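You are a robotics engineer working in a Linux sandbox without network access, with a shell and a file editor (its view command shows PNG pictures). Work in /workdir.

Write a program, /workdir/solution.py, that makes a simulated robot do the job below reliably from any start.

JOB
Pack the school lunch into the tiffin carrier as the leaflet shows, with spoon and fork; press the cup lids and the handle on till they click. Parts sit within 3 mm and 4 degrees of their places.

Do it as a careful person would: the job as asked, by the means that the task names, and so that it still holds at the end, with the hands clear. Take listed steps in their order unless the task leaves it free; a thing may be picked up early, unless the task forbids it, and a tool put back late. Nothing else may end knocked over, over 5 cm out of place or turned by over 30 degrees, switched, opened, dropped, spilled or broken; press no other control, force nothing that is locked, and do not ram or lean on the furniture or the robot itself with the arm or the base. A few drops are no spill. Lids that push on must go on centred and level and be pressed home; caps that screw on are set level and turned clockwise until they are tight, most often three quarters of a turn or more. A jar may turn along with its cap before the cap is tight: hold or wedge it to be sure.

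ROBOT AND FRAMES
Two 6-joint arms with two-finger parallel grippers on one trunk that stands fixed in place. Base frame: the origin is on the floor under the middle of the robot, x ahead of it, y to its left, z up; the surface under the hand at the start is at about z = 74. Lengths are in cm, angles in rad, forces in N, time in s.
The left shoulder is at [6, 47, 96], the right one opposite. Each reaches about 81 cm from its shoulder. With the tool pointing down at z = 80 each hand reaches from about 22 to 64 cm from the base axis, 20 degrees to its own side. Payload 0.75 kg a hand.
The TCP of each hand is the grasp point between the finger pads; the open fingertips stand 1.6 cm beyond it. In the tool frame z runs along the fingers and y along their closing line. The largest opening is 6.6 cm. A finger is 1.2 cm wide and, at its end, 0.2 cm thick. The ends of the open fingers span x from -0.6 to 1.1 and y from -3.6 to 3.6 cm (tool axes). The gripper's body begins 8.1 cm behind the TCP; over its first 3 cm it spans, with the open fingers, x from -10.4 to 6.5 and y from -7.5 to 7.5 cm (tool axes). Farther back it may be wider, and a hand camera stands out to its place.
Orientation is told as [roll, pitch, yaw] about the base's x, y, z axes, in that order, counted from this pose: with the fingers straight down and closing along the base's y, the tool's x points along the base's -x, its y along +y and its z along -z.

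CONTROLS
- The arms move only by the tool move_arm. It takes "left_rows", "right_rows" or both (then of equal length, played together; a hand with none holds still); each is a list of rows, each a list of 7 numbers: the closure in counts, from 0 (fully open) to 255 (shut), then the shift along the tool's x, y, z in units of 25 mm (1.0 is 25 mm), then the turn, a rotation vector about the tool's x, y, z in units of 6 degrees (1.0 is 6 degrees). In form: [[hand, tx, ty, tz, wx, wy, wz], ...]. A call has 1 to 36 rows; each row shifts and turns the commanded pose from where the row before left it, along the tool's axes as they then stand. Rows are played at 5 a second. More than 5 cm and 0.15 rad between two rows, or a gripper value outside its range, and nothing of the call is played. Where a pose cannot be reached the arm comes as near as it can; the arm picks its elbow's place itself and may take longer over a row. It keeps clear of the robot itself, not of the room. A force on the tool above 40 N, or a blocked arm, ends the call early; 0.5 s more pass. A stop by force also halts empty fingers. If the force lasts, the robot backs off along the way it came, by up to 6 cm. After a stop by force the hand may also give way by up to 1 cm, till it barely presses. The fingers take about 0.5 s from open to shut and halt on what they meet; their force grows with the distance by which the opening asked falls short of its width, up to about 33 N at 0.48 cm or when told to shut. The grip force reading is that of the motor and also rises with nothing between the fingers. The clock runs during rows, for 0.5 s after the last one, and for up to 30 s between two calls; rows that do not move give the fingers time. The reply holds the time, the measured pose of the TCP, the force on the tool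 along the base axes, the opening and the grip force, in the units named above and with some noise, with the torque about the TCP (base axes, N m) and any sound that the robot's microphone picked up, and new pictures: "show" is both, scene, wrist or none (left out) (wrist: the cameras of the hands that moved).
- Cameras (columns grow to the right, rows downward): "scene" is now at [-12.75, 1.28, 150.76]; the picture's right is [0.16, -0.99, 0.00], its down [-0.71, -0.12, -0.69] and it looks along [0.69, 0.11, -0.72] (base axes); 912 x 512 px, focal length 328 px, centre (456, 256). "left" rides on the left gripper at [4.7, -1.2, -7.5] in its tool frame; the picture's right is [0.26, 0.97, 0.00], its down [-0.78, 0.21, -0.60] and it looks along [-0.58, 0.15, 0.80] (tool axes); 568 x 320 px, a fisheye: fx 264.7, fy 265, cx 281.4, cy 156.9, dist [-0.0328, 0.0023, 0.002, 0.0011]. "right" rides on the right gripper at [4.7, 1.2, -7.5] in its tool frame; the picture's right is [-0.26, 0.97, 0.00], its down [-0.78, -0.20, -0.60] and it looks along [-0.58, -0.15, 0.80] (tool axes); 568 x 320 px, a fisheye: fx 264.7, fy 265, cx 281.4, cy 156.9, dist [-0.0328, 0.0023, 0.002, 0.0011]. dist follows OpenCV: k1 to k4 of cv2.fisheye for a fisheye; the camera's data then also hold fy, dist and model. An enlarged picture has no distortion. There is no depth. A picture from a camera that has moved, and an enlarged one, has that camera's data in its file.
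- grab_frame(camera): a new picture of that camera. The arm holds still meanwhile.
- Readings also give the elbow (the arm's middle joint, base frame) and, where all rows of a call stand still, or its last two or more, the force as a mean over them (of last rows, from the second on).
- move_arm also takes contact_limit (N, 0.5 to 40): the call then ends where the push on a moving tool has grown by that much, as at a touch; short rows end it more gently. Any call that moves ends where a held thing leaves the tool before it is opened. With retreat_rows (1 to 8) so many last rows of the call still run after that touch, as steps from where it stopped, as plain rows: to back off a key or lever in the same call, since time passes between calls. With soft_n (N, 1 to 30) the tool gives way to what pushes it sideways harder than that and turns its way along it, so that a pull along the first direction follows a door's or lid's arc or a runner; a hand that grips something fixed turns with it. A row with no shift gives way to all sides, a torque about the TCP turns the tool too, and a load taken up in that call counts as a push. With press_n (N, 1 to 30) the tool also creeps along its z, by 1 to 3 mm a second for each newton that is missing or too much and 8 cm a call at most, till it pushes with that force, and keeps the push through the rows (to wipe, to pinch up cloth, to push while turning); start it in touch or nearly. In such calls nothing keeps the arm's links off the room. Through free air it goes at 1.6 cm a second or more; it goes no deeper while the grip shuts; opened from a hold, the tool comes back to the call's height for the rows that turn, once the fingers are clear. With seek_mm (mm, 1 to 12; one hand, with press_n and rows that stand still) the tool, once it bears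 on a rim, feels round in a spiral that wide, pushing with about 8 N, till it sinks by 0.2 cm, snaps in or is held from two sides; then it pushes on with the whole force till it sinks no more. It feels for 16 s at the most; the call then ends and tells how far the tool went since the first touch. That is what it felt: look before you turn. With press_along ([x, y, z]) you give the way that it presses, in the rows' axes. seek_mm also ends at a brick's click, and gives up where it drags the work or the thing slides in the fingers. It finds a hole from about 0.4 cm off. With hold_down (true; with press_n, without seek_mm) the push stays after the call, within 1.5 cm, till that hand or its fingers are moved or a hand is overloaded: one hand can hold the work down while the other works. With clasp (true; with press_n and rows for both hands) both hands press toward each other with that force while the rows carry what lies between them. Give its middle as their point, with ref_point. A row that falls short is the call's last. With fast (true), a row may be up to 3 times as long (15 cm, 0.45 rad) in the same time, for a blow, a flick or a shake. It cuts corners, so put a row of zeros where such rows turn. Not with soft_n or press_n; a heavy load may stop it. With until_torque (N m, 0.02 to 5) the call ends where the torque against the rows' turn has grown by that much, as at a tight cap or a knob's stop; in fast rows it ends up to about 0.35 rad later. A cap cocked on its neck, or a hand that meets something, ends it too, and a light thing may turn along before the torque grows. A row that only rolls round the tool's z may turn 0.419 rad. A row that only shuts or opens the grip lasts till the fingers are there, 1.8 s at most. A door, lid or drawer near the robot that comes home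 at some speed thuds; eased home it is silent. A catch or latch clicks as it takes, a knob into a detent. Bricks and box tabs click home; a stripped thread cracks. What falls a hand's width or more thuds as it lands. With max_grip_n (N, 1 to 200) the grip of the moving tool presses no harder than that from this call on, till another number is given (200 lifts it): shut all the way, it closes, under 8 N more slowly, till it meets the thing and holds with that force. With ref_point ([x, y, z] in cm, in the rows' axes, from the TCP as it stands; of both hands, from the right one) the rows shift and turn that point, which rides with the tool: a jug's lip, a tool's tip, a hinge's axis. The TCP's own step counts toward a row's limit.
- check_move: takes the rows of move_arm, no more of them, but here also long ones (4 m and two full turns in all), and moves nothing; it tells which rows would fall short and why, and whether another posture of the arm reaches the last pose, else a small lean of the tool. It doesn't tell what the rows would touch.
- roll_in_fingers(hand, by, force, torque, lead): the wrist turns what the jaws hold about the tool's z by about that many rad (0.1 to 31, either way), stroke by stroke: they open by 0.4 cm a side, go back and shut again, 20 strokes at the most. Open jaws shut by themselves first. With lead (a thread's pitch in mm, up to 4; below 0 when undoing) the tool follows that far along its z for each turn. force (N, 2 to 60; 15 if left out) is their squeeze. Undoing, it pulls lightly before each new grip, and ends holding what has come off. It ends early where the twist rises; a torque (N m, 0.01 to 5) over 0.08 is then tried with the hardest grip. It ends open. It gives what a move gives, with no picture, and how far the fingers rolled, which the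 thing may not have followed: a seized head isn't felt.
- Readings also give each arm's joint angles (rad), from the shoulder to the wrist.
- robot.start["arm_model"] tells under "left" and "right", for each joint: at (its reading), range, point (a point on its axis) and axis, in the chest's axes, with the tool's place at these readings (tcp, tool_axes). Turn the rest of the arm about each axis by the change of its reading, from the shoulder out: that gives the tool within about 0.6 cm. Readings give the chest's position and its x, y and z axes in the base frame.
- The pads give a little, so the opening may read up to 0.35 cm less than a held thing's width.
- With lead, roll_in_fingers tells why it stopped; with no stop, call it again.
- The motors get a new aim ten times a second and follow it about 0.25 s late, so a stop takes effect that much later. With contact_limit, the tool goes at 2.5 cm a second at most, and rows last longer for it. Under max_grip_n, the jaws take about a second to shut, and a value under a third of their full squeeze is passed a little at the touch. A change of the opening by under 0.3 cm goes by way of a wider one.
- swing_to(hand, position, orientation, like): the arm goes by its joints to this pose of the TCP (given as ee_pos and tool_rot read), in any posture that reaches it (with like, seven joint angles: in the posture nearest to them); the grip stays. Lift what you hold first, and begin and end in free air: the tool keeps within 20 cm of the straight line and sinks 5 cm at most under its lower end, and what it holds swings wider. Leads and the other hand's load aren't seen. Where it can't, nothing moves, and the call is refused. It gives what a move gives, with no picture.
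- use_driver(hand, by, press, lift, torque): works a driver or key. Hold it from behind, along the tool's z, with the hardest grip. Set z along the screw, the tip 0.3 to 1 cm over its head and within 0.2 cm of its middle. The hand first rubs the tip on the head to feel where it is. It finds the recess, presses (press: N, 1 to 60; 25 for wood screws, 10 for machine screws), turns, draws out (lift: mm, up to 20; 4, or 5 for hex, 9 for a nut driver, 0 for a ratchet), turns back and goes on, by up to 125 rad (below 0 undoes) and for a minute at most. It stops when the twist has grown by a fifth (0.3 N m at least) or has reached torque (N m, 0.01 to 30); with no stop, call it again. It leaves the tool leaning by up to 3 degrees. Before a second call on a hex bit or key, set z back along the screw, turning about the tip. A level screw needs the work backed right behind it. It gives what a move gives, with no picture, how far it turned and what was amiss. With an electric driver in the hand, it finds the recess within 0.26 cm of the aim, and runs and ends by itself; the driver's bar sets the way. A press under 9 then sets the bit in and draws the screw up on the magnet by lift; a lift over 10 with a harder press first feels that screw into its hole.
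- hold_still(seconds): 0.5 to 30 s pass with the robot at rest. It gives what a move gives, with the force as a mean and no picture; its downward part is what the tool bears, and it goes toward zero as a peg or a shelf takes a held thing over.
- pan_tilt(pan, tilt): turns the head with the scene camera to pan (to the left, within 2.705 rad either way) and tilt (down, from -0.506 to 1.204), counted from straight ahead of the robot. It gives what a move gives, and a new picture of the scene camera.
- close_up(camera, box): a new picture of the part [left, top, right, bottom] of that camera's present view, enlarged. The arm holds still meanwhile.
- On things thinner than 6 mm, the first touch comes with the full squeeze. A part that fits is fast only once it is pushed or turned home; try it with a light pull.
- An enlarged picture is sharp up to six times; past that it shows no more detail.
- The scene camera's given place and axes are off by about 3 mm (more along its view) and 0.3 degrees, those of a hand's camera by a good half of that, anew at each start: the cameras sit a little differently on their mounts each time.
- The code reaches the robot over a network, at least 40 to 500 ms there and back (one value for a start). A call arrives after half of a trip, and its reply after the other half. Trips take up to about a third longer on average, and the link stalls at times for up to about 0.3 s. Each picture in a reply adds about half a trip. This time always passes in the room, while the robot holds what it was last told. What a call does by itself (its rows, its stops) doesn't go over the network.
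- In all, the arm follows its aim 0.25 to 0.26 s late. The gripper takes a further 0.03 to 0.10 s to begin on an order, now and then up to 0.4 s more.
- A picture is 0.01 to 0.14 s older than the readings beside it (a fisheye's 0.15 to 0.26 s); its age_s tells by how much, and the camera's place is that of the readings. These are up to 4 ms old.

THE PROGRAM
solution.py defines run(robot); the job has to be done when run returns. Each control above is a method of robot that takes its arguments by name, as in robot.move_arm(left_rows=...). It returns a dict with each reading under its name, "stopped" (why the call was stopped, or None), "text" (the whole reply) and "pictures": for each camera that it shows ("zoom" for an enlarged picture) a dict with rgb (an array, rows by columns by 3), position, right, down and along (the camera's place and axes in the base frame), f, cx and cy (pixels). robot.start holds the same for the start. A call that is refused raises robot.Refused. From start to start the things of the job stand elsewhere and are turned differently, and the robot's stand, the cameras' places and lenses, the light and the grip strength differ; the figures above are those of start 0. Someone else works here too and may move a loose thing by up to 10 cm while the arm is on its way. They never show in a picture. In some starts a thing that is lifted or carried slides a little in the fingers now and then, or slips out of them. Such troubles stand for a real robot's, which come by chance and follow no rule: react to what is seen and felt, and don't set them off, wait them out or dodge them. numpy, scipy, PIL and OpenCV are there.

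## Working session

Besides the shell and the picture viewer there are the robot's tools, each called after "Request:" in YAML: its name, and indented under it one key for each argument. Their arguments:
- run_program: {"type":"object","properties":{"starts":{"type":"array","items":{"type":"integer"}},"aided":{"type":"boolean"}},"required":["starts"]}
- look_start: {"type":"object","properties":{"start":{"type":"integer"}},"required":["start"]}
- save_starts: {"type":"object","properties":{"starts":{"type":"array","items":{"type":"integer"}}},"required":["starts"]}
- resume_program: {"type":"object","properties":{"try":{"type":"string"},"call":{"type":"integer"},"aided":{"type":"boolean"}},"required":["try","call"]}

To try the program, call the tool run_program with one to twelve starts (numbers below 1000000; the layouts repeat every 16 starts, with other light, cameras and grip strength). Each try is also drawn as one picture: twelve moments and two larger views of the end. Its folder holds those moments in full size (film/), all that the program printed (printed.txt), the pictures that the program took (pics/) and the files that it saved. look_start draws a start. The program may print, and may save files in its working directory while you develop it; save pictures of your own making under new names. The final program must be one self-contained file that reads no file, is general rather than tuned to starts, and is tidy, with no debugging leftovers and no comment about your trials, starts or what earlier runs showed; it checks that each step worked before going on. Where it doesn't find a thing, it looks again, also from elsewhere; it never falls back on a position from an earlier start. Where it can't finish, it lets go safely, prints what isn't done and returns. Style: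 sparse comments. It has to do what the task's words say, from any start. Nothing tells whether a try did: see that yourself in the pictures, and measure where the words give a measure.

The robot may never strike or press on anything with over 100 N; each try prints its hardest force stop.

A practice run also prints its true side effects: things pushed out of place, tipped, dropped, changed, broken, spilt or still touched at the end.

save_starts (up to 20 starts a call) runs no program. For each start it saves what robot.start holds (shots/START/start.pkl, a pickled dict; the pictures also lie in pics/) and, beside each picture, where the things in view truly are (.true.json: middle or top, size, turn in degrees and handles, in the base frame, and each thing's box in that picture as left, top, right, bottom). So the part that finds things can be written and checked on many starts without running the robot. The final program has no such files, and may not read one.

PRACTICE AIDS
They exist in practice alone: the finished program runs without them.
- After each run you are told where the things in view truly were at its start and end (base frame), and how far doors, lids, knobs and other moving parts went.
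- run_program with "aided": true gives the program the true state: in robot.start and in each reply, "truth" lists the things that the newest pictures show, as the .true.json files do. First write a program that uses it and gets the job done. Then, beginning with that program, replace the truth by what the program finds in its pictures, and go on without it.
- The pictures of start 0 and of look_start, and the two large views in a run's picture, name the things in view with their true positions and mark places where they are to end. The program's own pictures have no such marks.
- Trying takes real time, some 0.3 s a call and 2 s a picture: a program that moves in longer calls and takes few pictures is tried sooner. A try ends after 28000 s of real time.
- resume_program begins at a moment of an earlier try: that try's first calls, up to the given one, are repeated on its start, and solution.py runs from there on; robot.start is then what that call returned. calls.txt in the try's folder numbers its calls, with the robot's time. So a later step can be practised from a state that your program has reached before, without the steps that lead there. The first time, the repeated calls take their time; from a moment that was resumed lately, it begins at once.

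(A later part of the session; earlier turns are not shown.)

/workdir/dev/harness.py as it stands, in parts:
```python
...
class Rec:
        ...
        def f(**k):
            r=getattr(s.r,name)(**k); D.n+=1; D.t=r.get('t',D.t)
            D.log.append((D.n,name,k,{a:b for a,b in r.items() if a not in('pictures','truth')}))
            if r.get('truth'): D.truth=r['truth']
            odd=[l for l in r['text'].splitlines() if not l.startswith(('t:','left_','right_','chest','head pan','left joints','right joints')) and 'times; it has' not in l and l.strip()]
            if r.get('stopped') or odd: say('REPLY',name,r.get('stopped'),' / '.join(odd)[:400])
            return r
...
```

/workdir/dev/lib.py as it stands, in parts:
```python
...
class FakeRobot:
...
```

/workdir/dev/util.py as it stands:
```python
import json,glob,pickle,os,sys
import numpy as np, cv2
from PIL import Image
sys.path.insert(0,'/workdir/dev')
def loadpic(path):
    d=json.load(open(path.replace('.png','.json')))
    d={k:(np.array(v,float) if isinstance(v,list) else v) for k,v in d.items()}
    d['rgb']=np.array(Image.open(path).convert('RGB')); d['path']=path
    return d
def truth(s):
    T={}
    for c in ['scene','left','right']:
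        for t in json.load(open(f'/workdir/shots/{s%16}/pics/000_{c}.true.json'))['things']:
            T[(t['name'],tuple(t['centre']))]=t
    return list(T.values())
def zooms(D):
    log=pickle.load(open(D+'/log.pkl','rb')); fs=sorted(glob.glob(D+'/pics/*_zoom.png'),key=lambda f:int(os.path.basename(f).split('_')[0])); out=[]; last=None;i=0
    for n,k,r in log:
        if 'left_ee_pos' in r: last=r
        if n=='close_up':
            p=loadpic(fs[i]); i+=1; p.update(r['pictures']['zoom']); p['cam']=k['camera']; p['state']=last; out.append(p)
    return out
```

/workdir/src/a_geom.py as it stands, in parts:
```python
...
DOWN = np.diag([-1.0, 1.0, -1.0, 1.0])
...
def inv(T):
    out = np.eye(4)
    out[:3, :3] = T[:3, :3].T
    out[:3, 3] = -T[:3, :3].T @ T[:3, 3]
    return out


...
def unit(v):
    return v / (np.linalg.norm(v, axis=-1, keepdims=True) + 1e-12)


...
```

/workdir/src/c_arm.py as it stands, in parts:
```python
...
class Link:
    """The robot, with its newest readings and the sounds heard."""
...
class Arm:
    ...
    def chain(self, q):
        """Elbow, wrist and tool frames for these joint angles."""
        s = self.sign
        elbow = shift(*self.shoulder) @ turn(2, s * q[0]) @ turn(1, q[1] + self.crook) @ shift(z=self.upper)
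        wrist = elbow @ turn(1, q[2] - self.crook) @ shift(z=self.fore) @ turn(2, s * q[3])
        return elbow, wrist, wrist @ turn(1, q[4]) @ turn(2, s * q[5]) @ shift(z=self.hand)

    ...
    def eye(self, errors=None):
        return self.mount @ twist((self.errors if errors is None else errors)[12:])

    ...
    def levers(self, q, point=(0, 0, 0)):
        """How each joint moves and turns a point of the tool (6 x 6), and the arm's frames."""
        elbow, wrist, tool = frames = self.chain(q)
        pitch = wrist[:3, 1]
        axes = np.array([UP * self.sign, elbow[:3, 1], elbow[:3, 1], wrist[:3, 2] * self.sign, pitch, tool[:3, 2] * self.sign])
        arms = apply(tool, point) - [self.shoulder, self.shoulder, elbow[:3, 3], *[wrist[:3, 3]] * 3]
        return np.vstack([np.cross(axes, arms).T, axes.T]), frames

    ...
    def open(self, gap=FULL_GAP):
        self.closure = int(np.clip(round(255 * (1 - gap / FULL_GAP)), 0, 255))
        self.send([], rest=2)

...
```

```bash
cd /workdir/dev && cat > t29.py <<'E'
from lib import *
rec=pickle.load(open('../runs/012_start3/rec.pkl','rb')); link=Link(FakeRobot(pickle.load(open('/workdir/shots/3/start.pkl','rb')))); A=Arm(link,'left')
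np.set_printoptions(precision=1,formatter={'float':lambda x:'%6.1f'%x})
R=[r for r in rec if r[0]==sys.argv[1]]; c=np.array([r[1] for r in R]); q=np.array([r[2] for r in R]); s=np.array([r[4] for r in R])
J=A.levers(c.mean(0))[0].copy(); J[:3]*=10
print(c.mean(0)); print(np.linalg.inv(J)*10)
lag=(c+s-q)*1e3; dq=np.diff(q,axis=0)*1e3; dc=np.diff(c,axis=0)*1e3
for i in range(60): print(i,J@dc[i]*1e-3*[1,1,1,1e3,1e3,1e3],dq[i],lag[i+1])
E
python3 t29.py swing; sed -n 1,12p ../runs/012_start3/log.txt | cut -c1-200
```

```text
[   0.2    0.4    1.5    0.0    1.2   -0.5]
[[  -0.0   -0.0   -0.0    4.3   -1.1   -0.0]
 [   0.0   -0.0   -0.0    1.5    6.2   -0.2]
 [  -0.0    0.0   -0.0   -2.6   -9.8    0.4]
 [  -0.0   -0.0   -0.0  -10.3    2.4    0.1]
 [   0.0   -0.0    0.0    3.3   13.4   -0.5]
 [  -0.0   -0.0    0.0    7.9   -1.4    9.9]]
0 [   5.8   -1.5    4.1   -3.9  -15.5    1.0] [  -0.2    8.5  -11.2    0.0    7.2    0.1] [   1.0    7.3   -4.7   -0.0   -2.9   -0.7]
1 [  -2.8   -4.6  -12.6   -0.2   30.0   -3.3] [   4.3   24.9    2.2    5.2   -3.9    0.3] [   4.7   10.6   -7.1    2.8    1.9    1.1]
2 [   2.4   -2.3    7.7   -9.5  -23.3   13.7] [   1.6    2.5   -5.8    5.5   -0.4    8.6] [   5.1   -7.8   -2.7    1.2   -5.7    6.5]
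3 [   4.1   -1.0    7.0   -5.0  -20.1    8.0] [   0.9   -1.2   -4.6    1.2   -8.5    9.0] [   4.2  -14.6  -10.0    0.1    2.0    5.5]
4 [   8.3    1.7   13.1   -9.4  -37.5   16.1] [  -0.8  -13.9  -25.2    0.6    2.0    6.4] [  -2.9  -16.6   -5.6   -0.6   -1.7    7.2]
5 [  -5.1   -0.6   -5.9    3.3   12.7    0.3] [  -0.1   -4.2    7.2    0.2  -10.8    1.4] [   1.2  -12.5    8.1   -0.8    1.2    9.8]
6 [  -9.2   -4.2  -18.6   12.0   47.6  -12.0] [  11.8    4.1   23.2   -1.8   -3.5   10.0] [   3.3   11.3    5.8    1.0    4.5    1.8]
7 [  -3.9   -8.3   -8.0   -8.2   21.5  -13.2] [  12.2   14.5    8.0   13.2   -2.3   -0.2] [   5.1   12.9    0.7    1.7    6.6   -2.0]
8 [   0.0    0.0    0.0    0.0    0.0    0.0] [   0.2    0.5    0.3    0.0   -0.8    0.2] [   4.9   12.4    0.3    1.7    7.4   -2.2]
9 [  -0.5    2.7    0.4    5.1    5.4    1.3] [  -0.8    4.0   -0.1    2.3   13.7   -4.8] [   1.7    8.4   -1.1   -4.7    1.5    1.6]
10 [   3.6   -0.6    6.8   -0.6   -9.1   -1.2] [   0.6    1.1  -15.1   -6.1   13.7    2.8] [   1.1    5.4   -7.0   -0.5    1.8   -1.2]
11 [   3.9   -1.0    7.0   -4.9  -19.4   -1.0] [   0.1   -1.2  -14.0    0.9    2.6   -0.1] [   1.0   -1.4   -4.9   -1.4   -0.6   -2.1]
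12 [  -0.3    1.5    0.9   -1.4    2.4    3.5] [  -0.1    0.4   -1.3   -0.0    1.0   -0.0] [  -2.9   -3.8   -3.6    0.6    2.4   -3.1]
13 [  -5.1   -0.3    6.9   -9.1   -5.2   -5.2] [  -0.5  -14.0    5.8    6.7    3.3   -0.7] [  -2.4  -17.8   11.6    1.8   -0.9  -10.3]
14 [  -0.7    0.2    1.0   -0.2   -1.0    0.0] [   0.1   -5.3    4.8   -0.4    1.5    0.3] [  -2.5  -16.6    9.8    2.3   -2.4  -10.7]
15 [  -1.1    0.1   11.9   -5.2  -16.3   -1.0] [   0.2  -28.6    5.0    2.2    3.4   -9.2] [  -2.7  -16.2    7.9    1.1    2.4   -2.5]
16 [  -5.2    1.5   -8.9    9.7   35.2   13.1] [  -0.9    0.2    6.9    1.4   12.1    0.3] [  -1.8   -0.5    6.9   -1.4    4.2   11.2]
17 [  -1.8   -3.4   -0.1   13.8    1.0  -11.0] [   4.1   -0.5    4.7   -8.5    1.6    8.2] [   8.1   -0.0    2.3   -6.8    6.5   11.0]
18 [   0.0    0.0    0.0    0.0    0.0    0.0] [   0.7   -1.1    1.7    0.0   -0.7    0.6] [   7.4    1.0    0.5   -6.9    7.2   10.4]
19 [  -0.7    1.1  -12.3    6.3   25.4   -6.0] [   1.5   17.4   -0.5   -6.6    3.1    2.0] [   3.9   11.7   -0.6   -0.2    3.9    0.4]
20 [   3.5   -0.6   -1.0   -2.0  -12.8    2.2] [  -0.1    8.2   -1.2    0.2   -7.1    1.4] [   4.0    7.6   -2.4   -1.4   -3.0    1.0]
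21 [   1.6    0.7   12.6    0.4  -29.1   -7.7] [   0.9   -4.3    0.8   -8.1   -1.8   -0.4] [   4.1  -16.2   -3.1   -1.3   -1.1   -2.5]
22 [   2.0   -1.8    7.3   -7.6  -23.0   -5.0] [   1.5  -15.5   -0.6   -0.2   -8.9   -0.9] [   4.6  -16.7   -2.4    0.9   -0.0   -5.7]
23 [   1.1    3.1    1.7   -1.4    2.4    8.4] [   0.9   -0.0   -1.7   -0.8    5.8    0.4] [  -4.3  -16.7   -6.7    3.7    2.1   -6.1]
24 [   2.6    1.6   -2.3    0.1   -8.2   17.8] [  -2.9   -0.6   -2.6    2.0   -3.8    2.2] [  -5.4  -12.1   -2.6   -0.3   -8.0    5.7]
25 [  -1.7    0.6   -1.7    2.4    5.6   -0.3] [  -0.2   -1.1    2.5   -1.1  -13.9    1.6] [  -5.2  -11.0    1.0   -0.1    6.0    4.1]
26 [  -0.4    1.8   -3.7    6.1    8.8    0.6] [  -1.9    1.9   -2.8   -5.5    5.3    1.2] [  -5.3   -4.8    3.8    1.4    2.6    2.8]
27 [   0.5    0.1    0.4    0.5   -1.8   -2.3] [  -0.1   -0.5    0.8   -0.4    0.6    0.1] [  -5.2   -4.3    1.5    0.8    2.0    0.7]
28 [   0.0    0.0    0.0    0.0    0.0    0.0] [  -0.2   -0.1    0.1    0.0   -0.0   -0.2] [  -5.0   -4.3    1.4    0.8    2.0    1.0]
29 [  -5.6   -4.4  -12.7   13.7   39.8  -15.9] [   4.9   11.5    2.5   -2.7    9.9    0.2] [   4.2   12.3   -1.3   -0.5    6.0    0.8]
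30 [   5.8    1.9   -1.4    6.3   -5.2  -12.8] [   0.7   18.0  -14.0   -9.2    5.7   -5.9] [  -0.6   10.4   -8.3    0.8    2.2   -7.4]
31 [  -6.3   -0.7   -2.2   -9.6   15.8    4.8] [  -0.4    0.4    4.8   13.7    0.4   -3.1] [  -1.1    2.0    7.9    1.0    1.7   -5.3]
32 [   2.7    2.9   -1.4   -2.2   -5.3    4.6] [  -6.9    0.2    0.8    4.7   -6.1   -9.9] [  -2.2    5.8    5.6   -2.7   -0.1    0.5]
33 [   0.9    1.6   -3.2    1.1    4.3    3.1] [  -1.9    5.3   -0.8   -1.7   -0.9    0.7] [  -4.3    8.5    4.8   -1.0   -1.2   -1.1]
34 [   2.8    3.1    1.8  -14.2   -2.6   18.8] [ -13.4    2.5   -0.1   10.3    2.9   -0.9] [  -4.9    6.0   -1.1    2.6   -4.2   -0.3]
35 [   4.1    0.7    3.3    0.4  -13.8   -7.3] [  -2.8    0.5   -5.4    2.3   -5.0   -2.0] [  -4.1    5.5   -7.7   -3.7   -0.0   -6.2]
36 [   4.4   -0.6   10.6   -6.9  -27.3   -3.0] [   0.1   -1.2  -17.3   -4.0    4.4   -7.2] [  -5.2   -9.2   -2.3    0.3   -4.3   -3.0]
37 [  -4.5   -3.9   -0.5   10.9   13.2  -17.3] [   3.9   -0.2   -1.1   -4.6   10.5   -0.9] [   4.9   -9.0    0.2   -3.1   -0.8   -2.1]
38 [   0.0    0.0    0.0    0.0    0.0    0.0] [   0.5   -0.3    0.1    0.0    0.2    0.5] [   4.4   -8.7    0.1   -3.1   -1.0   -2.6]
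39 [  -0.8   -1.1   -0.4   -1.5    1.8   -3.3] [   0.7    0.5   -1.2    0.8   -1.1   -1.6] [   5.7   -9.2    2.8   -2.0    0.1   -2.9]
40 [  -6.1    1.5   -5.0    4.4   17.9  -14.0] [   2.3    0.3   15.1   -1.2   -1.1   -8.4] [   3.4  -11.6    8.6   -0.8    1.0   -8.6]
41 [  -3.5    0.3   -1.7    5.1   13.1   -4.0] [   0.5   -0.8   11.3   -0.9    2.7   -5.9] [   4.9  -10.9    3.2   -1.9    6.2   -3.7]
42 [   7.4   -5.4   18.6  -12.0  -51.7   -9.2] [   9.2  -23.7  -11.1   -4.4    3.3   -1.4] [   3.7  -15.2   -6.5    1.5   -0.8   -3.3]
43 [  -6.7   -2.0   -2.3    3.1   12.5  -12.0] [   7.1   -7.2    4.2    0.4    2.2   -1.0] [   4.6  -16.1   10.3    1.1   -3.0   -6.4]
44 [   0.3    7.3   -1.7    4.9    3.9   12.7] [  -6.9   -2.8    7.7    0.9   -2.0   -6.3] [  -2.4  -13.4    8.6   -3.8   -2.0   -0.0]
45 [  -0.9    0.2   -4.5    4.1    8.3   -0.6] [  -0.3    0.2    6.3   -5.1   -5.5    0.1] [  -1.1   -5.6    5.3   -0.7    1.5    0.8]
46 [   1.8   -4.1   -0.0   -3.2  -13.6   -6.5] [   2.5   -0.7    1.3   -2.8  -10.9    3.0] [   4.4   -4.9    4.1    2.2   -1.5   -1.2]
47 [   0.4    0.1   -0.0    0.4   -2.2   -0.3] [   0.1   -1.1    2.1    0.5   -4.1   -0.2] [   4.3   -3.8    2.0    0.7    0.6   -1.0]
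48 [   0.0    0.0    0.0    0.0    0.0    0.0] [   0.2   -0.0   -0.3   -0.0    0.3    0.2] [   4.0   -3.8    2.3    0.7    0.3   -1.2]
49 [   0.9    3.0   -2.3   13.2   -1.8   -3.7] [   0.2    0.5   -1.4   -6.2   -0.8    0.4] [   2.8   -0.3    5.2   -7.0   -2.8   -1.6]
50 [  -5.0   -2.6   -7.1   17.5   15.9  -26.8] [  11.5    0.3   11.4  -14.3   -6.8   -9.7] [   5.3    7.4    5.7   -6.6    3.9    0.1]
51 [  -1.7    5.0  -14.5   20.4   27.3  -14.7] [   0.9   23.6    5.5  -19.1    1.3   -7.1] [   0.4   11.9    6.0   -1.3    0.4   -6.8]
52 [  -0.1   -0.1   -0.8   -1.2   -1.0   -7.5] [  -0.9    2.6    3.4    1.3   -5.0  -12.3] [   1.3    9.3    5.5   -1.6    1.3   -2.5]
53 [   1.7    0.1    0.0   -3.8   -7.6   -5.0] [   0.8    0.3    1.1   -1.3   -7.7   -0.9] [  -1.5    9.0    4.5    1.7    1.1   -9.5]
54 [   1.8    6.1   -0.0   -0.1   -0.7   22.0] [ -10.8   -0.4    1.1   -0.0   -0.6   -0.8] [  -4.7    9.5    3.4    1.8    0.7   -0.8]
55 [   6.1   -2.2    6.8   -6.6  -22.4   -8.7] [  -1.6    0.7  -13.3    3.6    4.2   -1.0] [  -2.1    6.8   -4.3   -0.8   -3.4   -7.8]
56 [   0.5   -0.5    2.2   -3.0   -4.4   14.7] [  -0.2    0.1   -1.1   -0.2   -4.9    3.7] [  -1.8    2.7   -4.7    1.4    1.6    2.5]
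57 [   3.4   -1.6    4.3   -7.0  -12.6    2.4] [   0.7   -0.0  -10.1    4.5    4.4    2.1] [  -2.5    0.8   -6.6    0.8   -2.7    1.4]
58 [   0.0    0.0    0.0    0.0    0.0    0.0] [   0.1    0.4   -1.4   -0.0    1.0    0.1] [  -2.6    0.4   -5.1    0.8   -3.7    1.3]
59 [   3.6   -0.3    7.2   -9.0  -28.7    3.2] [  -1.1    0.4   -1.6    2.2  -13.6   -2.2] [  -3.5  -16.0   -3.5    0.6   -4.0    3.5]
```

```bash
cd /workdir/dev && ls ../runs/010_start3/pics | head -8; cat t16.py util.py; cat jl.py; python3 jl.py ../runs/010_start3/log.pkl 2>&1 | tail -50
```

```text
000_left.json
000_left.png
000_right.json
000_right.png
000_scene.json
000_scene.png
003_scene.json
003_scene.png
from lib import *
ims=[]
for s in map(int,sys.argv[1:]):
    p=loadpic(f'/workdir/runs/003_start{s}/pics/005_zoom.png'); h=Head(); v=View(p,h,camera_pose(p)); known=[]; TR=true_things(s); t0=time.time(); o=[]
    for kind,n in COUNTS.items():
        F=find([v],kind,known,n+1,0.15); known+=F[:n]; r=[]
        for t in F:
            c=[x for x in TR if x.kind==kind]; 
            if c:
                x=min(c,key=lambda x:apart(x.pose,t.pose)); r.append('%.2f/%.1f'%(t.score,apart(x.pose,t.pose))+('/%.0f'%np.degrees(wrap(yaw_of(x.pose)-yaw_of(t.pose),2*np.pi/t.shape.turns)) if t.shape.turns else ''))
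            else: r.append('%.2f'%t.score)
        o.append(kind[:5]+' '+' '.join(r[:n])+(' ['+r[n]+']' if len(r)>n else ''))
    print(s,'%.0fs'%(time.time()-t0),' | '.join(o)); ims.append(show(v,known,k=2,crop=10))
sheet(ims[:2])
import json,glob,pickle,os,sys
import numpy as np, cv2
from PIL import Image
sys.path.insert(0,'/workdir/dev')
def loadpic(path):
    d=json.load(open(path.replace('.png','.json')))
    d={k:(np.array(v,float) if isinstance(v,list) else v) for k,v in d.items()}
    d['rgb']=np.array(Image.open(path).convert('RGB')); d['path']=path
    return d
def truth(s):
    T={}
    for c in ['scene','left','right']:
        for t in json.load(open(f'/workdir/shots/{s%16}/pics/000_{c}.true.json'))['things']:
            T[(t['name'],tuple(t['centre']))]=t
    return list(T.values())
def zooms(D):
    log=pickle.load(open(D+'/log.pkl','rb')); fs=sorted(glob.glob(D+'/pics/*_zoom.png'),key=lambda f:int(os.path.basename(f).split('_')[0])); out=[]; last=None;i=0
    for n,k,r in log:
        if 'left_ee_pos' in r: last=r
        if n=='close_up':
            p=loadpic(fs[i]); i+=1; p.update(r['pictures']['zoom']); p['cam']=k['camera']; p['state']=last; out.append(p)
    return out
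from lib import *
def joints_log(D,side='left',start=None):
    s=int(D.split('start')[1]); link=Link(FakeRobot(pickle.load(open(f'/workdir/shots/{s%16}/start.pkl','rb')))); A=Arm(link,side); aim=start; out=[]
    for n,name,k,r in pickle.load(open(D+'/log.pkl','rb')):
        tr=[]
        if name=='swing_to' and k['hand']==side:
            aim=shift(*k['position']); aim[:3,:3]=Rotation.from_euler('xyz',k['orientation']).as_matrix(); aim=aim@DOWN; tr=[A.solve(aim)]
        elif name=='move_arm' and side+'_rows' in k and aim is not None:
            for row in k[side+'_rows']:
                aim=aim@twist(np.r_[np.array(row[1:4])*2.5,np.radians(6)*np.array(row[4:])]); tr.append(A.solve(aim))
        else: continue
        link.now=r; out.append((n,np.array(tr),A.read_joints(),r))
    return A,out
if __name__=='__main__':
    A,O=joints_log(sys.argv[1]); pc=pq=None
    np.set_printoptions(formatter={'float':lambda x:'%5.1f'%x})
    for n,tr,q,r in O:
        c=tr[-1]
        if pc is not None and int(sys.argv[2])<=n<=int(sys.argv[3]): print(n,len(tr),'dcmd',np.clip((c-pc)*1e3,-99,99),'dq',np.clip((q-pq)*1e3,-99,99),'lag',(c+A.sag(q)-q)*1e3)
        pc,pq=c,q
Traceback (most recent call last):
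  File "/workdir/dev/jl.py", line 15, in <module>
    A,O=joints_log(sys.argv[1]); pc=pq=None
        ~~~~~~~~~~^^^^^^^^^^^^^
  File "/workdir/dev/jl.py", line 3, in joints_log
    s=int(D.split('start')[1]); link=Link(FakeRobot(pickle.load(open(f'/workdir/shots/{s%16}/start.pkl','rb')))); A=Arm(link,side); aim=start; out=[]
ValueError: invalid literal for int() with base 10: '3/log.pkl'
```

```bash
cd /workdir/dev && python3 jl.py ../runs/010_start3 0 90 | cut -c1-170; ls ../runs/010_start3/pics | grep png | head -5
```

```text
18 8 dcmd [ 99.0  99.0  99.0 -41.5 -99.0  99.0] dq [ 99.0  99.0  99.0 -43.8 -99.0  99.0] lag [  1.8   1.2  14.5  -3.9  -6.5   5.0]
20 14 dcmd [-42.3  99.0 -99.0  99.0 -99.0  99.0] dq [-38.1  99.0 -99.0  99.0 -99.0  99.0] lag [ -2.4   9.3  -6.9   1.0   1.5   3.5]
22 25 dcmd [ 33.2 -99.0  99.0 -99.0 -99.0 -99.0] dq [ 27.0 -99.0  99.0 -99.0 -99.0 -99.0] lag [  3.8 -12.9   8.3  -2.5  -1.5  -7.5]
24 17 dcmd [ 99.0 -99.0  99.0  99.0 -94.8  99.0] dq [ 99.0 -99.0  99.0  99.0 -94.5  99.0] lag [  5.0 -12.7  11.2   1.2  -2.0   5.9]
26 12 dcmd [ 98.6  99.0 -99.0 -99.0  99.0 -99.0] dq [ 99.0  99.0 -99.0 -99.0  99.0 -99.0] lag [  2.0   4.3   2.8  -2.1  -5.7  -7.2]
28 14 dcmd [ 99.0 -99.0  99.0 -99.0 -91.3 -99.0] dq [ 99.0 -99.0  99.0 -99.0 -94.5 -99.0] lag [  3.9 -16.8  10.8  -5.6  -4.1 -10.0]
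30 30 dcmd [ 99.0 -99.0  99.0  99.0 -99.0  99.0] dq [ 99.0 -99.0  99.0  99.0 -99.0  99.0] lag [  3.4 -17.4   8.8   0.8   0.3   6.1]
32 19 dcmd [ 99.0  99.0 -99.0 -99.0  99.0 -99.0] dq [ 99.0  99.0 -99.0 -99.0  99.0 -99.0] lag [  3.1   7.3  -2.1  -0.5  -1.1  -9.7]
34 19 dcmd [-99.0  99.0 -99.0  99.0 -99.0  99.0] dq [-99.0  99.0 -99.0  99.0 -99.0  99.0] lag [ -3.0  19.0  -7.8   0.1   5.4   7.2]
35 2 dcmd [  0.0   0.0   0.0   0.0   0.0   0.0] dq [ -0.7   5.0   4.6   1.4   3.3   0.1] lag [ -2.3  14.0 -12.5  -1.3   1.9   7.1]
38 2 dcmd [  7.6 -31.5  15.7  -8.5  -7.5   6.2] dq [  0.3   0.5   1.9  -5.1  -5.7   7.2] lag [  5.0 -18.1   1.3  -4.5   0.1   6.1]
40 2 dcmd [  0.0 -11.7  -0.0  13.5  -6.1 -14.4] dq [  1.7 -17.9   7.4   9.2 -12.8   1.1] lag [  3.4 -11.8  -6.1  -0.3   7.0  -9.4]
41 6 dcmd [  7.6  72.7  15.3 -15.5 -59.0  15.7] dq [  7.7  44.2  10.2 -12.9 -55.3   4.5] lag [  3.3  16.8  -1.0  -2.7   3.4   1.7]
42 2 dcmd [  0.0   9.4   0.0 -15.2  -0.0   6.3] dq [ -0.1  15.1  -4.7  -9.9   7.5  -0.0] lag [  3.4  11.1   3.6  -8.0  -4.3   8.1]
43 2 dcmd [ -0.0 -22.6  -0.0  -4.8  -2.0   6.1] dq [  1.0  -2.6   5.4 -15.1  -1.9  14.3] lag [  2.4  -8.9  -1.8   2.5  -4.5  -0.2]
44 2 dcmd [ -0.0  -3.5   0.0   6.4  -5.5 -11.1] dq [ -0.5  -1.4   1.3   7.5  -9.6  -2.9] lag [  2.9 -10.9  -3.1   1.3  -0.3  -8.3]
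45 2 dcmd [  0.0  -2.7   0.0   1.3   4.8  -4.3] dq [  0.1   0.3  -1.3  -0.0   1.0   0.2] lag [  2.7 -13.9  -1.8   2.7   3.6 -12.8]
46 2 dcmd [ -0.0  -2.3  -0.0  -0.0   3.1  -3.9] dq [  0.1   0.5  -2.1   4.8   9.7 -12.1] lag [  2.7 -16.7   0.3  -2.2  -3.1  -4.6]
47 2 dcmd [  0.0  -0.0   0.0  -5.1  -6.3  14.1] dq [  0.2  -0.5   0.1  -1.4 -10.2   0.3] lag [  2.5 -16.2   0.2  -5.9   1.0   9.2]
48 2 dcmd [  0.0   0.0  -0.0  -3.1   6.1   8.0] dq [  0.3  -0.8  -1.7  -6.3  12.5   8.4] lag [  2.2 -15.4   1.9  -2.7  -5.4   8.8]
49 4 dcmd [  0.0   0.0   0.0   0.0   0.0   0.0] dq [  0.8  -0.9   0.9   1.0  -6.4   6.4] lag [  1.4 -14.5   1.0  -3.6   1.1   2.4]
50 7 dcmd [-15.7 -73.4 -87.6  22.1  99.0 -20.6] dq [-10.2 -59.0 -76.3  20.6  99.0 -15.2] lag [ -4.2 -29.0 -10.0  -2.4   2.8  -3.0]
53 35 dcmd [ 99.0 -99.0  99.0 -11.3 -99.0 -99.0] dq [ 99.0 -99.0  99.0  -9.5 -99.0 -99.0] lag [  4.1   4.8  -3.3  -4.8  -6.2   6.5]
56 2 dcmd [-12.5   4.4  -9.2  15.6   8.0  -8.6] dq [ -2.2   4.4  -4.6   9.8   2.5  -0.4] lag [ -6.2   4.8  -8.0   1.0  -0.8  -1.7]
57 2 dcmd [  0.0 -24.8  -0.0  -7.6   0.0   0.0] dq [ -1.1  -0.4  -5.7  -3.9   8.9  -0.4] lag [ -5.1 -19.6  -2.2  -2.6  -9.7  -1.2]
58 2 dcmd [  0.0  -0.1   0.0   6.9  -3.1  -0.0] dq [ -0.3   0.7  -3.7   6.2 -12.4  -0.1] lag [ -4.8 -20.2   1.5  -2.0  -0.2  -1.1]
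59 2 dcmd [  0.0  -0.0  -0.0  -4.4  13.6  -0.0] dq [ -0.6  -0.5   0.2  -3.4  12.3  -0.5] lag [ -4.2 -19.8   1.3  -3.0   0.9  -0.6]
60 8 dcmd [-60.6  99.0 -99.0   2.6  87.6 -62.5] dq [-61.0  99.0 -99.0  -0.3  95.2 -54.9] lag [ -3.7   2.4  -4.0  -0.2  -6.8  -8.3]
61 2 dcmd [  0.0  -0.0   0.0   5.9  -6.2  -7.1] dq [ -0.6   0.5  -1.1   3.9  -8.1  -8.7] lag [ -3.2   1.9  -2.8   1.8  -4.8  -6.6]
62 2 dcmd [ -0.0  -0.0  -0.0   1.5   6.6  -0.0] dq [  0.4   0.6  -0.7   3.3   0.3   0.6] lag [ -3.6   1.3  -2.1   0.0   1.4  -7.2]
63 2 dcmd [ -0.0  -0.0   0.0  -5.6   2.2   0.0] dq [  0.4  -0.4   0.6  -1.5   4.6   1.2] lag [ -4.0   1.6  -2.7  -4.1  -1.0  -8.4]
64 2 dcmd [  0.0   0.0  -0.0  -2.1  -5.4   0.0] dq [ -0.8  -0.3   0.8  -4.5   2.8  -2.3] lag [ -3.1   1.9  -3.5  -1.6  -9.2  -6.1]
65 2 dcmd [ -0.0   0.0   0.0   7.2  -6.9  -0.0] dq [ -0.1   0.3  -0.7   3.1 -10.8   0.2] lag [ -3.1   1.6  -2.8   2.5  -5.2  -6.3]
66 2 dcmd [ -0.0  -0.0  -0.0   1.3   8.3  -0.0] dq [ -0.2   0.9  -1.2   4.7   3.6  -1.8] lag [ -2.9   0.7  -1.5  -0.8  -0.5  -4.5]
67 2 dcmd [  0.0  -0.0   0.0  -5.2   2.7  -0.0] dq [  0.0   0.2   0.0   0.0  -0.2  -0.0] lag [ -2.9   0.5  -1.6  -6.0   2.4  -4.5]
70 2 dcmd [ -2.3   1.2  21.4   9.6 -14.2  -6.1] dq [ -1.7  -0.6  15.9   3.9 -14.9  -2.6] lag [ -3.5   2.3   3.8  -0.3   3.2  -8.0]
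71 2 dcmd [  0.0   0.0   0.0  -5.6  -8.1  -2.9] dq [ -0.1   0.2   1.1  -1.2  -2.6  -6.5] lag [ -3.4   2.1   2.7  -4.7  -2.3  -4.5]
72 2 dcmd [ -0.0   0.0   0.0  -1.4  -7.5  10.9] dq [ -0.5   0.3   0.9  -6.4  -6.3   7.1] lag [ -2.8   1.8   1.8   0.3  -3.5  -0.6]
73 2 dcmd [ -0.0 -22.1  -0.0   8.0  -0.0 -10.4] dq [ -0.1  -0.8   2.7  10.7  -3.8  -4.4] lag [ -2.7 -19.6  -0.9  -2.5   0.3  -6.6]
74 2 dcmd [  0.0  -3.9   0.0  -5.1  -0.0   0.0] dq [  0.0  -0.5   0.0  -0.8   1.2  -3.5] lag [ -2.7 -23.1  -1.0  -6.8  -0.9  -3.1]
75 2 dcmd [  0.0  -4.5  -0.0  -3.4   0.0   9.7] dq [ -0.9  -2.5  -1.8  -7.5   3.0  -1.4] lag [ -1.8 -25.0   0.8  -2.6  -4.0   7.9]
76 2 dcmd [ -0.0  -0.0   0.0   8.5  -1.5  -0.0] dq [  0.2  -0.2  -0.2   2.3  -3.7  -0.1] lag [ -2.0 -24.8   1.0   3.6  -1.7   8.1]
77 2 dcmd [ -0.0   0.0  -0.0   3.0   5.9   0.0] dq [  0.0  -1.0   1.6  10.7   7.4  -0.2] lag [ -2.0 -23.8  -0.6  -4.2  -3.3   8.3]
78 4 dcmd [  6.2  43.3 -25.1  -4.8  -4.3   5.0] dq [ -0.4  12.2 -14.4   0.5  -5.4   9.4] lag [  4.6   7.4 -11.3  -9.5  -2.1   3.9]
79 2 dcmd [  0.0   0.0   0.0   0.0   0.0   0.0] dq [  0.9   0.0  -7.7  -9.6   1.2   1.8] lag [  3.8   7.4  -3.6   0.2  -3.3   2.1]
80 6 dcmd [ -3.5 -74.0 -14.9  -1.3  77.0   0.3] dq [ -0.3 -49.0 -13.2   0.8  73.2  -0.1] lag [  0.6 -17.8  -4.9  -1.9   0.4   2.5]
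000_left.png
000_right.png
000_scene.png
003_scene.png
004_zoom.png
```

View /workdir/runs/010_start3/pics/004_zoom.png

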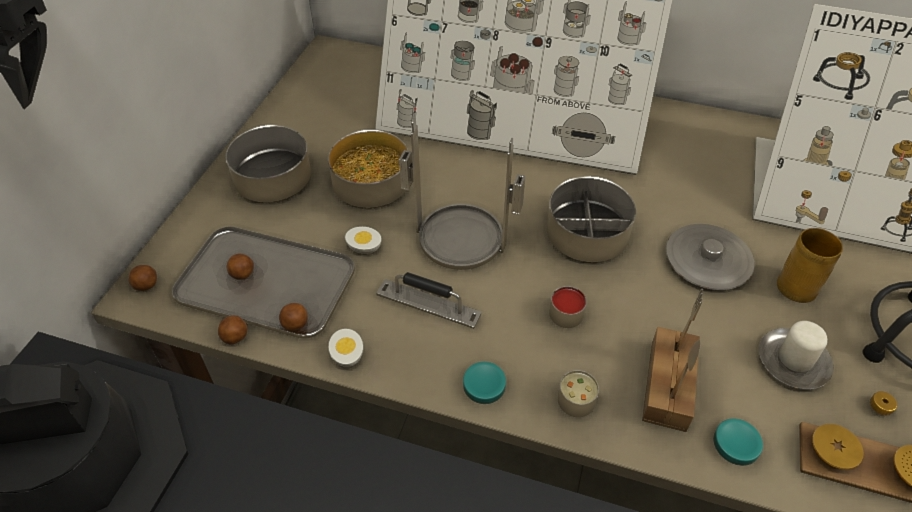

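```bash
cd /workdir/dev && cat > t30.py <<'E'
from lib import *
from scipy.optimize import differential_evolution
rec=pickle.load(open('../runs/012_start3/rec.pkl','rb')); link=Link(FakeRobot(pickle.load(open('/workdir/shots/3/start.pkl','rb')))); A=Arm(link,'left')
R=[r for r in rec if r[0]=='rows']; c=np.array([r[1] for r in R]); q=np.array([r[2] for r in R]); s=np.array([r[4] for r in R])
J,(elbow,wrist,tool)=A.levers(c.mean(0)); J=J.copy(); ax=unit(elbow[:3,3]-A.shoulder); d=np.r_[np.cross(ax,tool[:3,3]-A.shoulder),ax]
J7=np.c_[J,d]; J7[:3]/=100; J=J7[:,:6]
N=3000
def sim(P,sub,dummy,mode):
    tp,tr,w,lam,gain=np.exp(P[:,:5].T); band=P[:,5:11]*1e-3; off=np.zeros((len(P),6)); off[:,1]=2.3e-3; off[:,4]=P[:,11]*1e-3; bias=P[:,12:18]*1e-3
    W=np.c_[np.ones((len(P),3)),w[:,None]*np.ones(3)]; Jw=(J7 if dummy else J)[None]*W[:,:,None]
    Ji=Jw.transpose(0,2,1)@np.linalg.inv(Jw@Jw.transpose(0,2,1)+lam[:,None,None]**2*np.eye(6))
    K=(Ji@Jw)[:,:6,:6]; nb=np.einsum('nij,nj->ni',np.eye(6)-K,bias); K=K*gain[:,None,None]
    t=np.tile(c[0],(len(P),1)); E=[]
    for i in range(1,len(c)):
        for k in range(1,sub+1):
            goal=c[i-1]+(c[i]-c[i-1])*k/sub; act=np.ones(len(P),bool)
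            for it in range(12):
                e=(goal-t)@J.T
                if it or not mode: act&=(np.linalg.norm(e[:,:3],axis=1)>tp)|(np.linalg.norm(e[:,3:],axis=1)>tr)
                if not act.any(): break
                t[act]+=np.einsum('nij,nj->ni',K[act],goal-t[act])+nb[act]
        u=t+s[i]+off; E.append(np.clip(q[i-1],u-band,u+band)-q[i])
    return np.array(E)*1e3
lo=np.r_[np.log([.0003,.004,.05,.005,.4]),3,9,3,0,0,0,-2,[-20]*6]; hi=np.r_[np.log([.003,.025,1.,.3,1.]),6,16,9,4,5,6,2,[20]*6]
def cost(E): return np.log(1+(E/1.5)**2).mean((0,2))
rng=np.random.default_rng(0)
for sub,dummy,mode in itertools.product((1,2),(0,1),(0,)):
  if (sub+dummy)%2!=int(sys.argv[1]): continue
  P=lo+(hi-lo)*rng.random((N,len(lo))); P[:,12:]*=rng.random((N,1))**2; f=cost(sim(P,sub,dummy,mode))
  for g in range(60):
    i=np.argsort(f)[:300]; P,f=P[i],f[i]; a,b,d=rng.integers(0,300,(3,1200)); a=np.minimum(a,rng.integers(0,300,1200))
    Q=np.clip(P[a]+(P[b]-P[d])*rng.random((1200,1))*.7*(rng.random((1200,len(lo)))<.6),lo,hi); P=np.r_[P,Q]; f=np.r_[f,cost(sim(Q,sub,dummy,mode))]
  b=P[f.argmin()]; print(sub,dummy,mode,'%.3f'%f.min(),['%.4f'%v for v in np.exp(b[:5])],b[5:],sim(b[None],sub,dummy,mode)[:,0].std(0),flush=True)
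b=np.r_[np.log([1e-6,1e-6,1,1e-4,1]),4.3,13,6,1.3,1,3.5,0,np.zeros(6)]; E=sim(b[None],1,0,0); print('exact',cost(E),E[:,0].std(0))
E
export OMP_NUM_THREADS=1 OPENBLAS_NUM_THREADS=1; (timeout 500 python3 t30.py 0 & timeout 500 python3 t30.py 1; wait)
```

```text
1 1 0 0.680 ['0.0004', '0.0064', '0.5791', '0.1246', '0.5899'] [ 4.24 11.9   5.46  2.2   1.94  6.    0.66 -1.05  5.38  0.1   1.65 -0.42 -1.18] [1.42 1.28 2.18 1.85 2.95 2.26]
1 0 0 0.662 ['0.0003', '0.0051', '0.2668', '0.1313', '0.8177'] [ 4.61 11.7   5.34  2.37  1.97  6.    0.79  1.15  2.09 -5.74 -0.21 -5.46 -2.74] [1.44 1.27 2.13 1.85 2.9  2.29]
2 0 0 0.665 ['0.0006', '0.0047', '0.2443', '0.0498', '0.9489'] [  4.4   11.48   5.21   1.99   1.61   5.93  -0.6   -8.8    8.5  -18.29   3.51  -4.94 -11.04] [1.42 1.34 2.09 1.77 2.92 2.33]
exact [0.77] [1.43 1.6  2.25 1.91 3.09 2.63]
2 1 0 0.677 ['0.0003', '0.0174', '0.1753', '0.0909', '0.8387'] [ 4.33 11.88  5.45  1.95  1.69  6.   -1.42  0.57 -0.1  -2.77 -1.03  1.03 -3.04] [1.41 1.3  2.09 1.83 2.92 2.33]
exact [0.77] [1.43 1.6  2.25 1.91 3.09 2.63]
```

```bash
cd /workdir/dev && cat > t31.py <<'E'
from lib import *
rec=pickle.load(open('../runs/012_start3/rec.pkl','rb')); link=Link(FakeRobot(pickle.load(open('/workdir/shots/3/start.pkl','rb')))); A=Arm(link,'left')
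R=rec; c=np.array([r[1] for r in R]); q=np.array([r[2] for r in R]); s=np.array([r[4] for r in R])
lag=(c+s-q)*1e3; T=[A.chain(x)[2] for x in c]
rpy=np.array([Rotation.from_matrix((t@DOWN)[:3,:3]).as_euler('xyz') for t in T]); pos=np.array([t[:3,3] for t in T])/100
X={**{'rpy%d'%i:rpy[:,i] for i in range(3)},**{'pos%d'%i:pos[:,i]*5 for i in range(3)},**{'c%d'%i:c[:,i] for i in range(6)},**{'q%d'%i:q[:,i] for i in range(6)}}
per=np.geomspace(0.003,0.04,3000)
for j in (2,3,4,5):
    y=lag[:,j]-lag[:,j].mean(); out=[]
    for k,x in X.items():
        p=np.abs(np.exp(2j*np.pi*x[None]/per[:,None])@y)**2/(y@y); out.append((round(p.max(),1),k,round(per[p.argmax()],5)))
    print(j,sorted(out)[::-1][:5])
E
python3 t31.py
```

```text
2 [(np.float64(10.3), 'q1', np.float64(0.00554)), (np.float64(9.7), 'q0', np.float64(0.00492)), (np.float64(9.4), 'c0', np.float64(0.01445)), (np.float64(9.1), 'c5', np.float64(0.01603)), (np.float64(7.1), 'rpy1', np.float64(0.0041))]
3 [(np.float64(10.0), 'pos2', np.float64(0.01784)), (np.float64(9.1), 'c5', np.float64(0.0127)), (np.float64(8.6), 'rpy1', np.float64(0.00309)), (np.float64(8.3), 'pos0', np.float64(0.00557)), (np.float64(7.5), 'rpy0', np.float64(0.00734))]
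4 [(np.float64(11.4), 'c0', np.float64(0.00744)), (np.float64(10.0), 'pos2', np.float64(0.01938)), (np.float64(9.3), 'c3', np.float64(0.00355)), (np.float64(8.5), 'q5', np.float64(0.00359)), (np.float64(8.4), 'rpy1', np.float64(0.01216))]
5 [(np.float64(9.5), 'c5', np.float64(0.03828)), (np.float64(9.4), 'pos0', np.float64(0.02679)), (np.float64(8.9), 'c1', np.float64(0.0116)), (np.float64(8.6), 'q0', np.float64(0.00804)), (np.float64(8.3), 'q4', np.float64(0.02091))]
```

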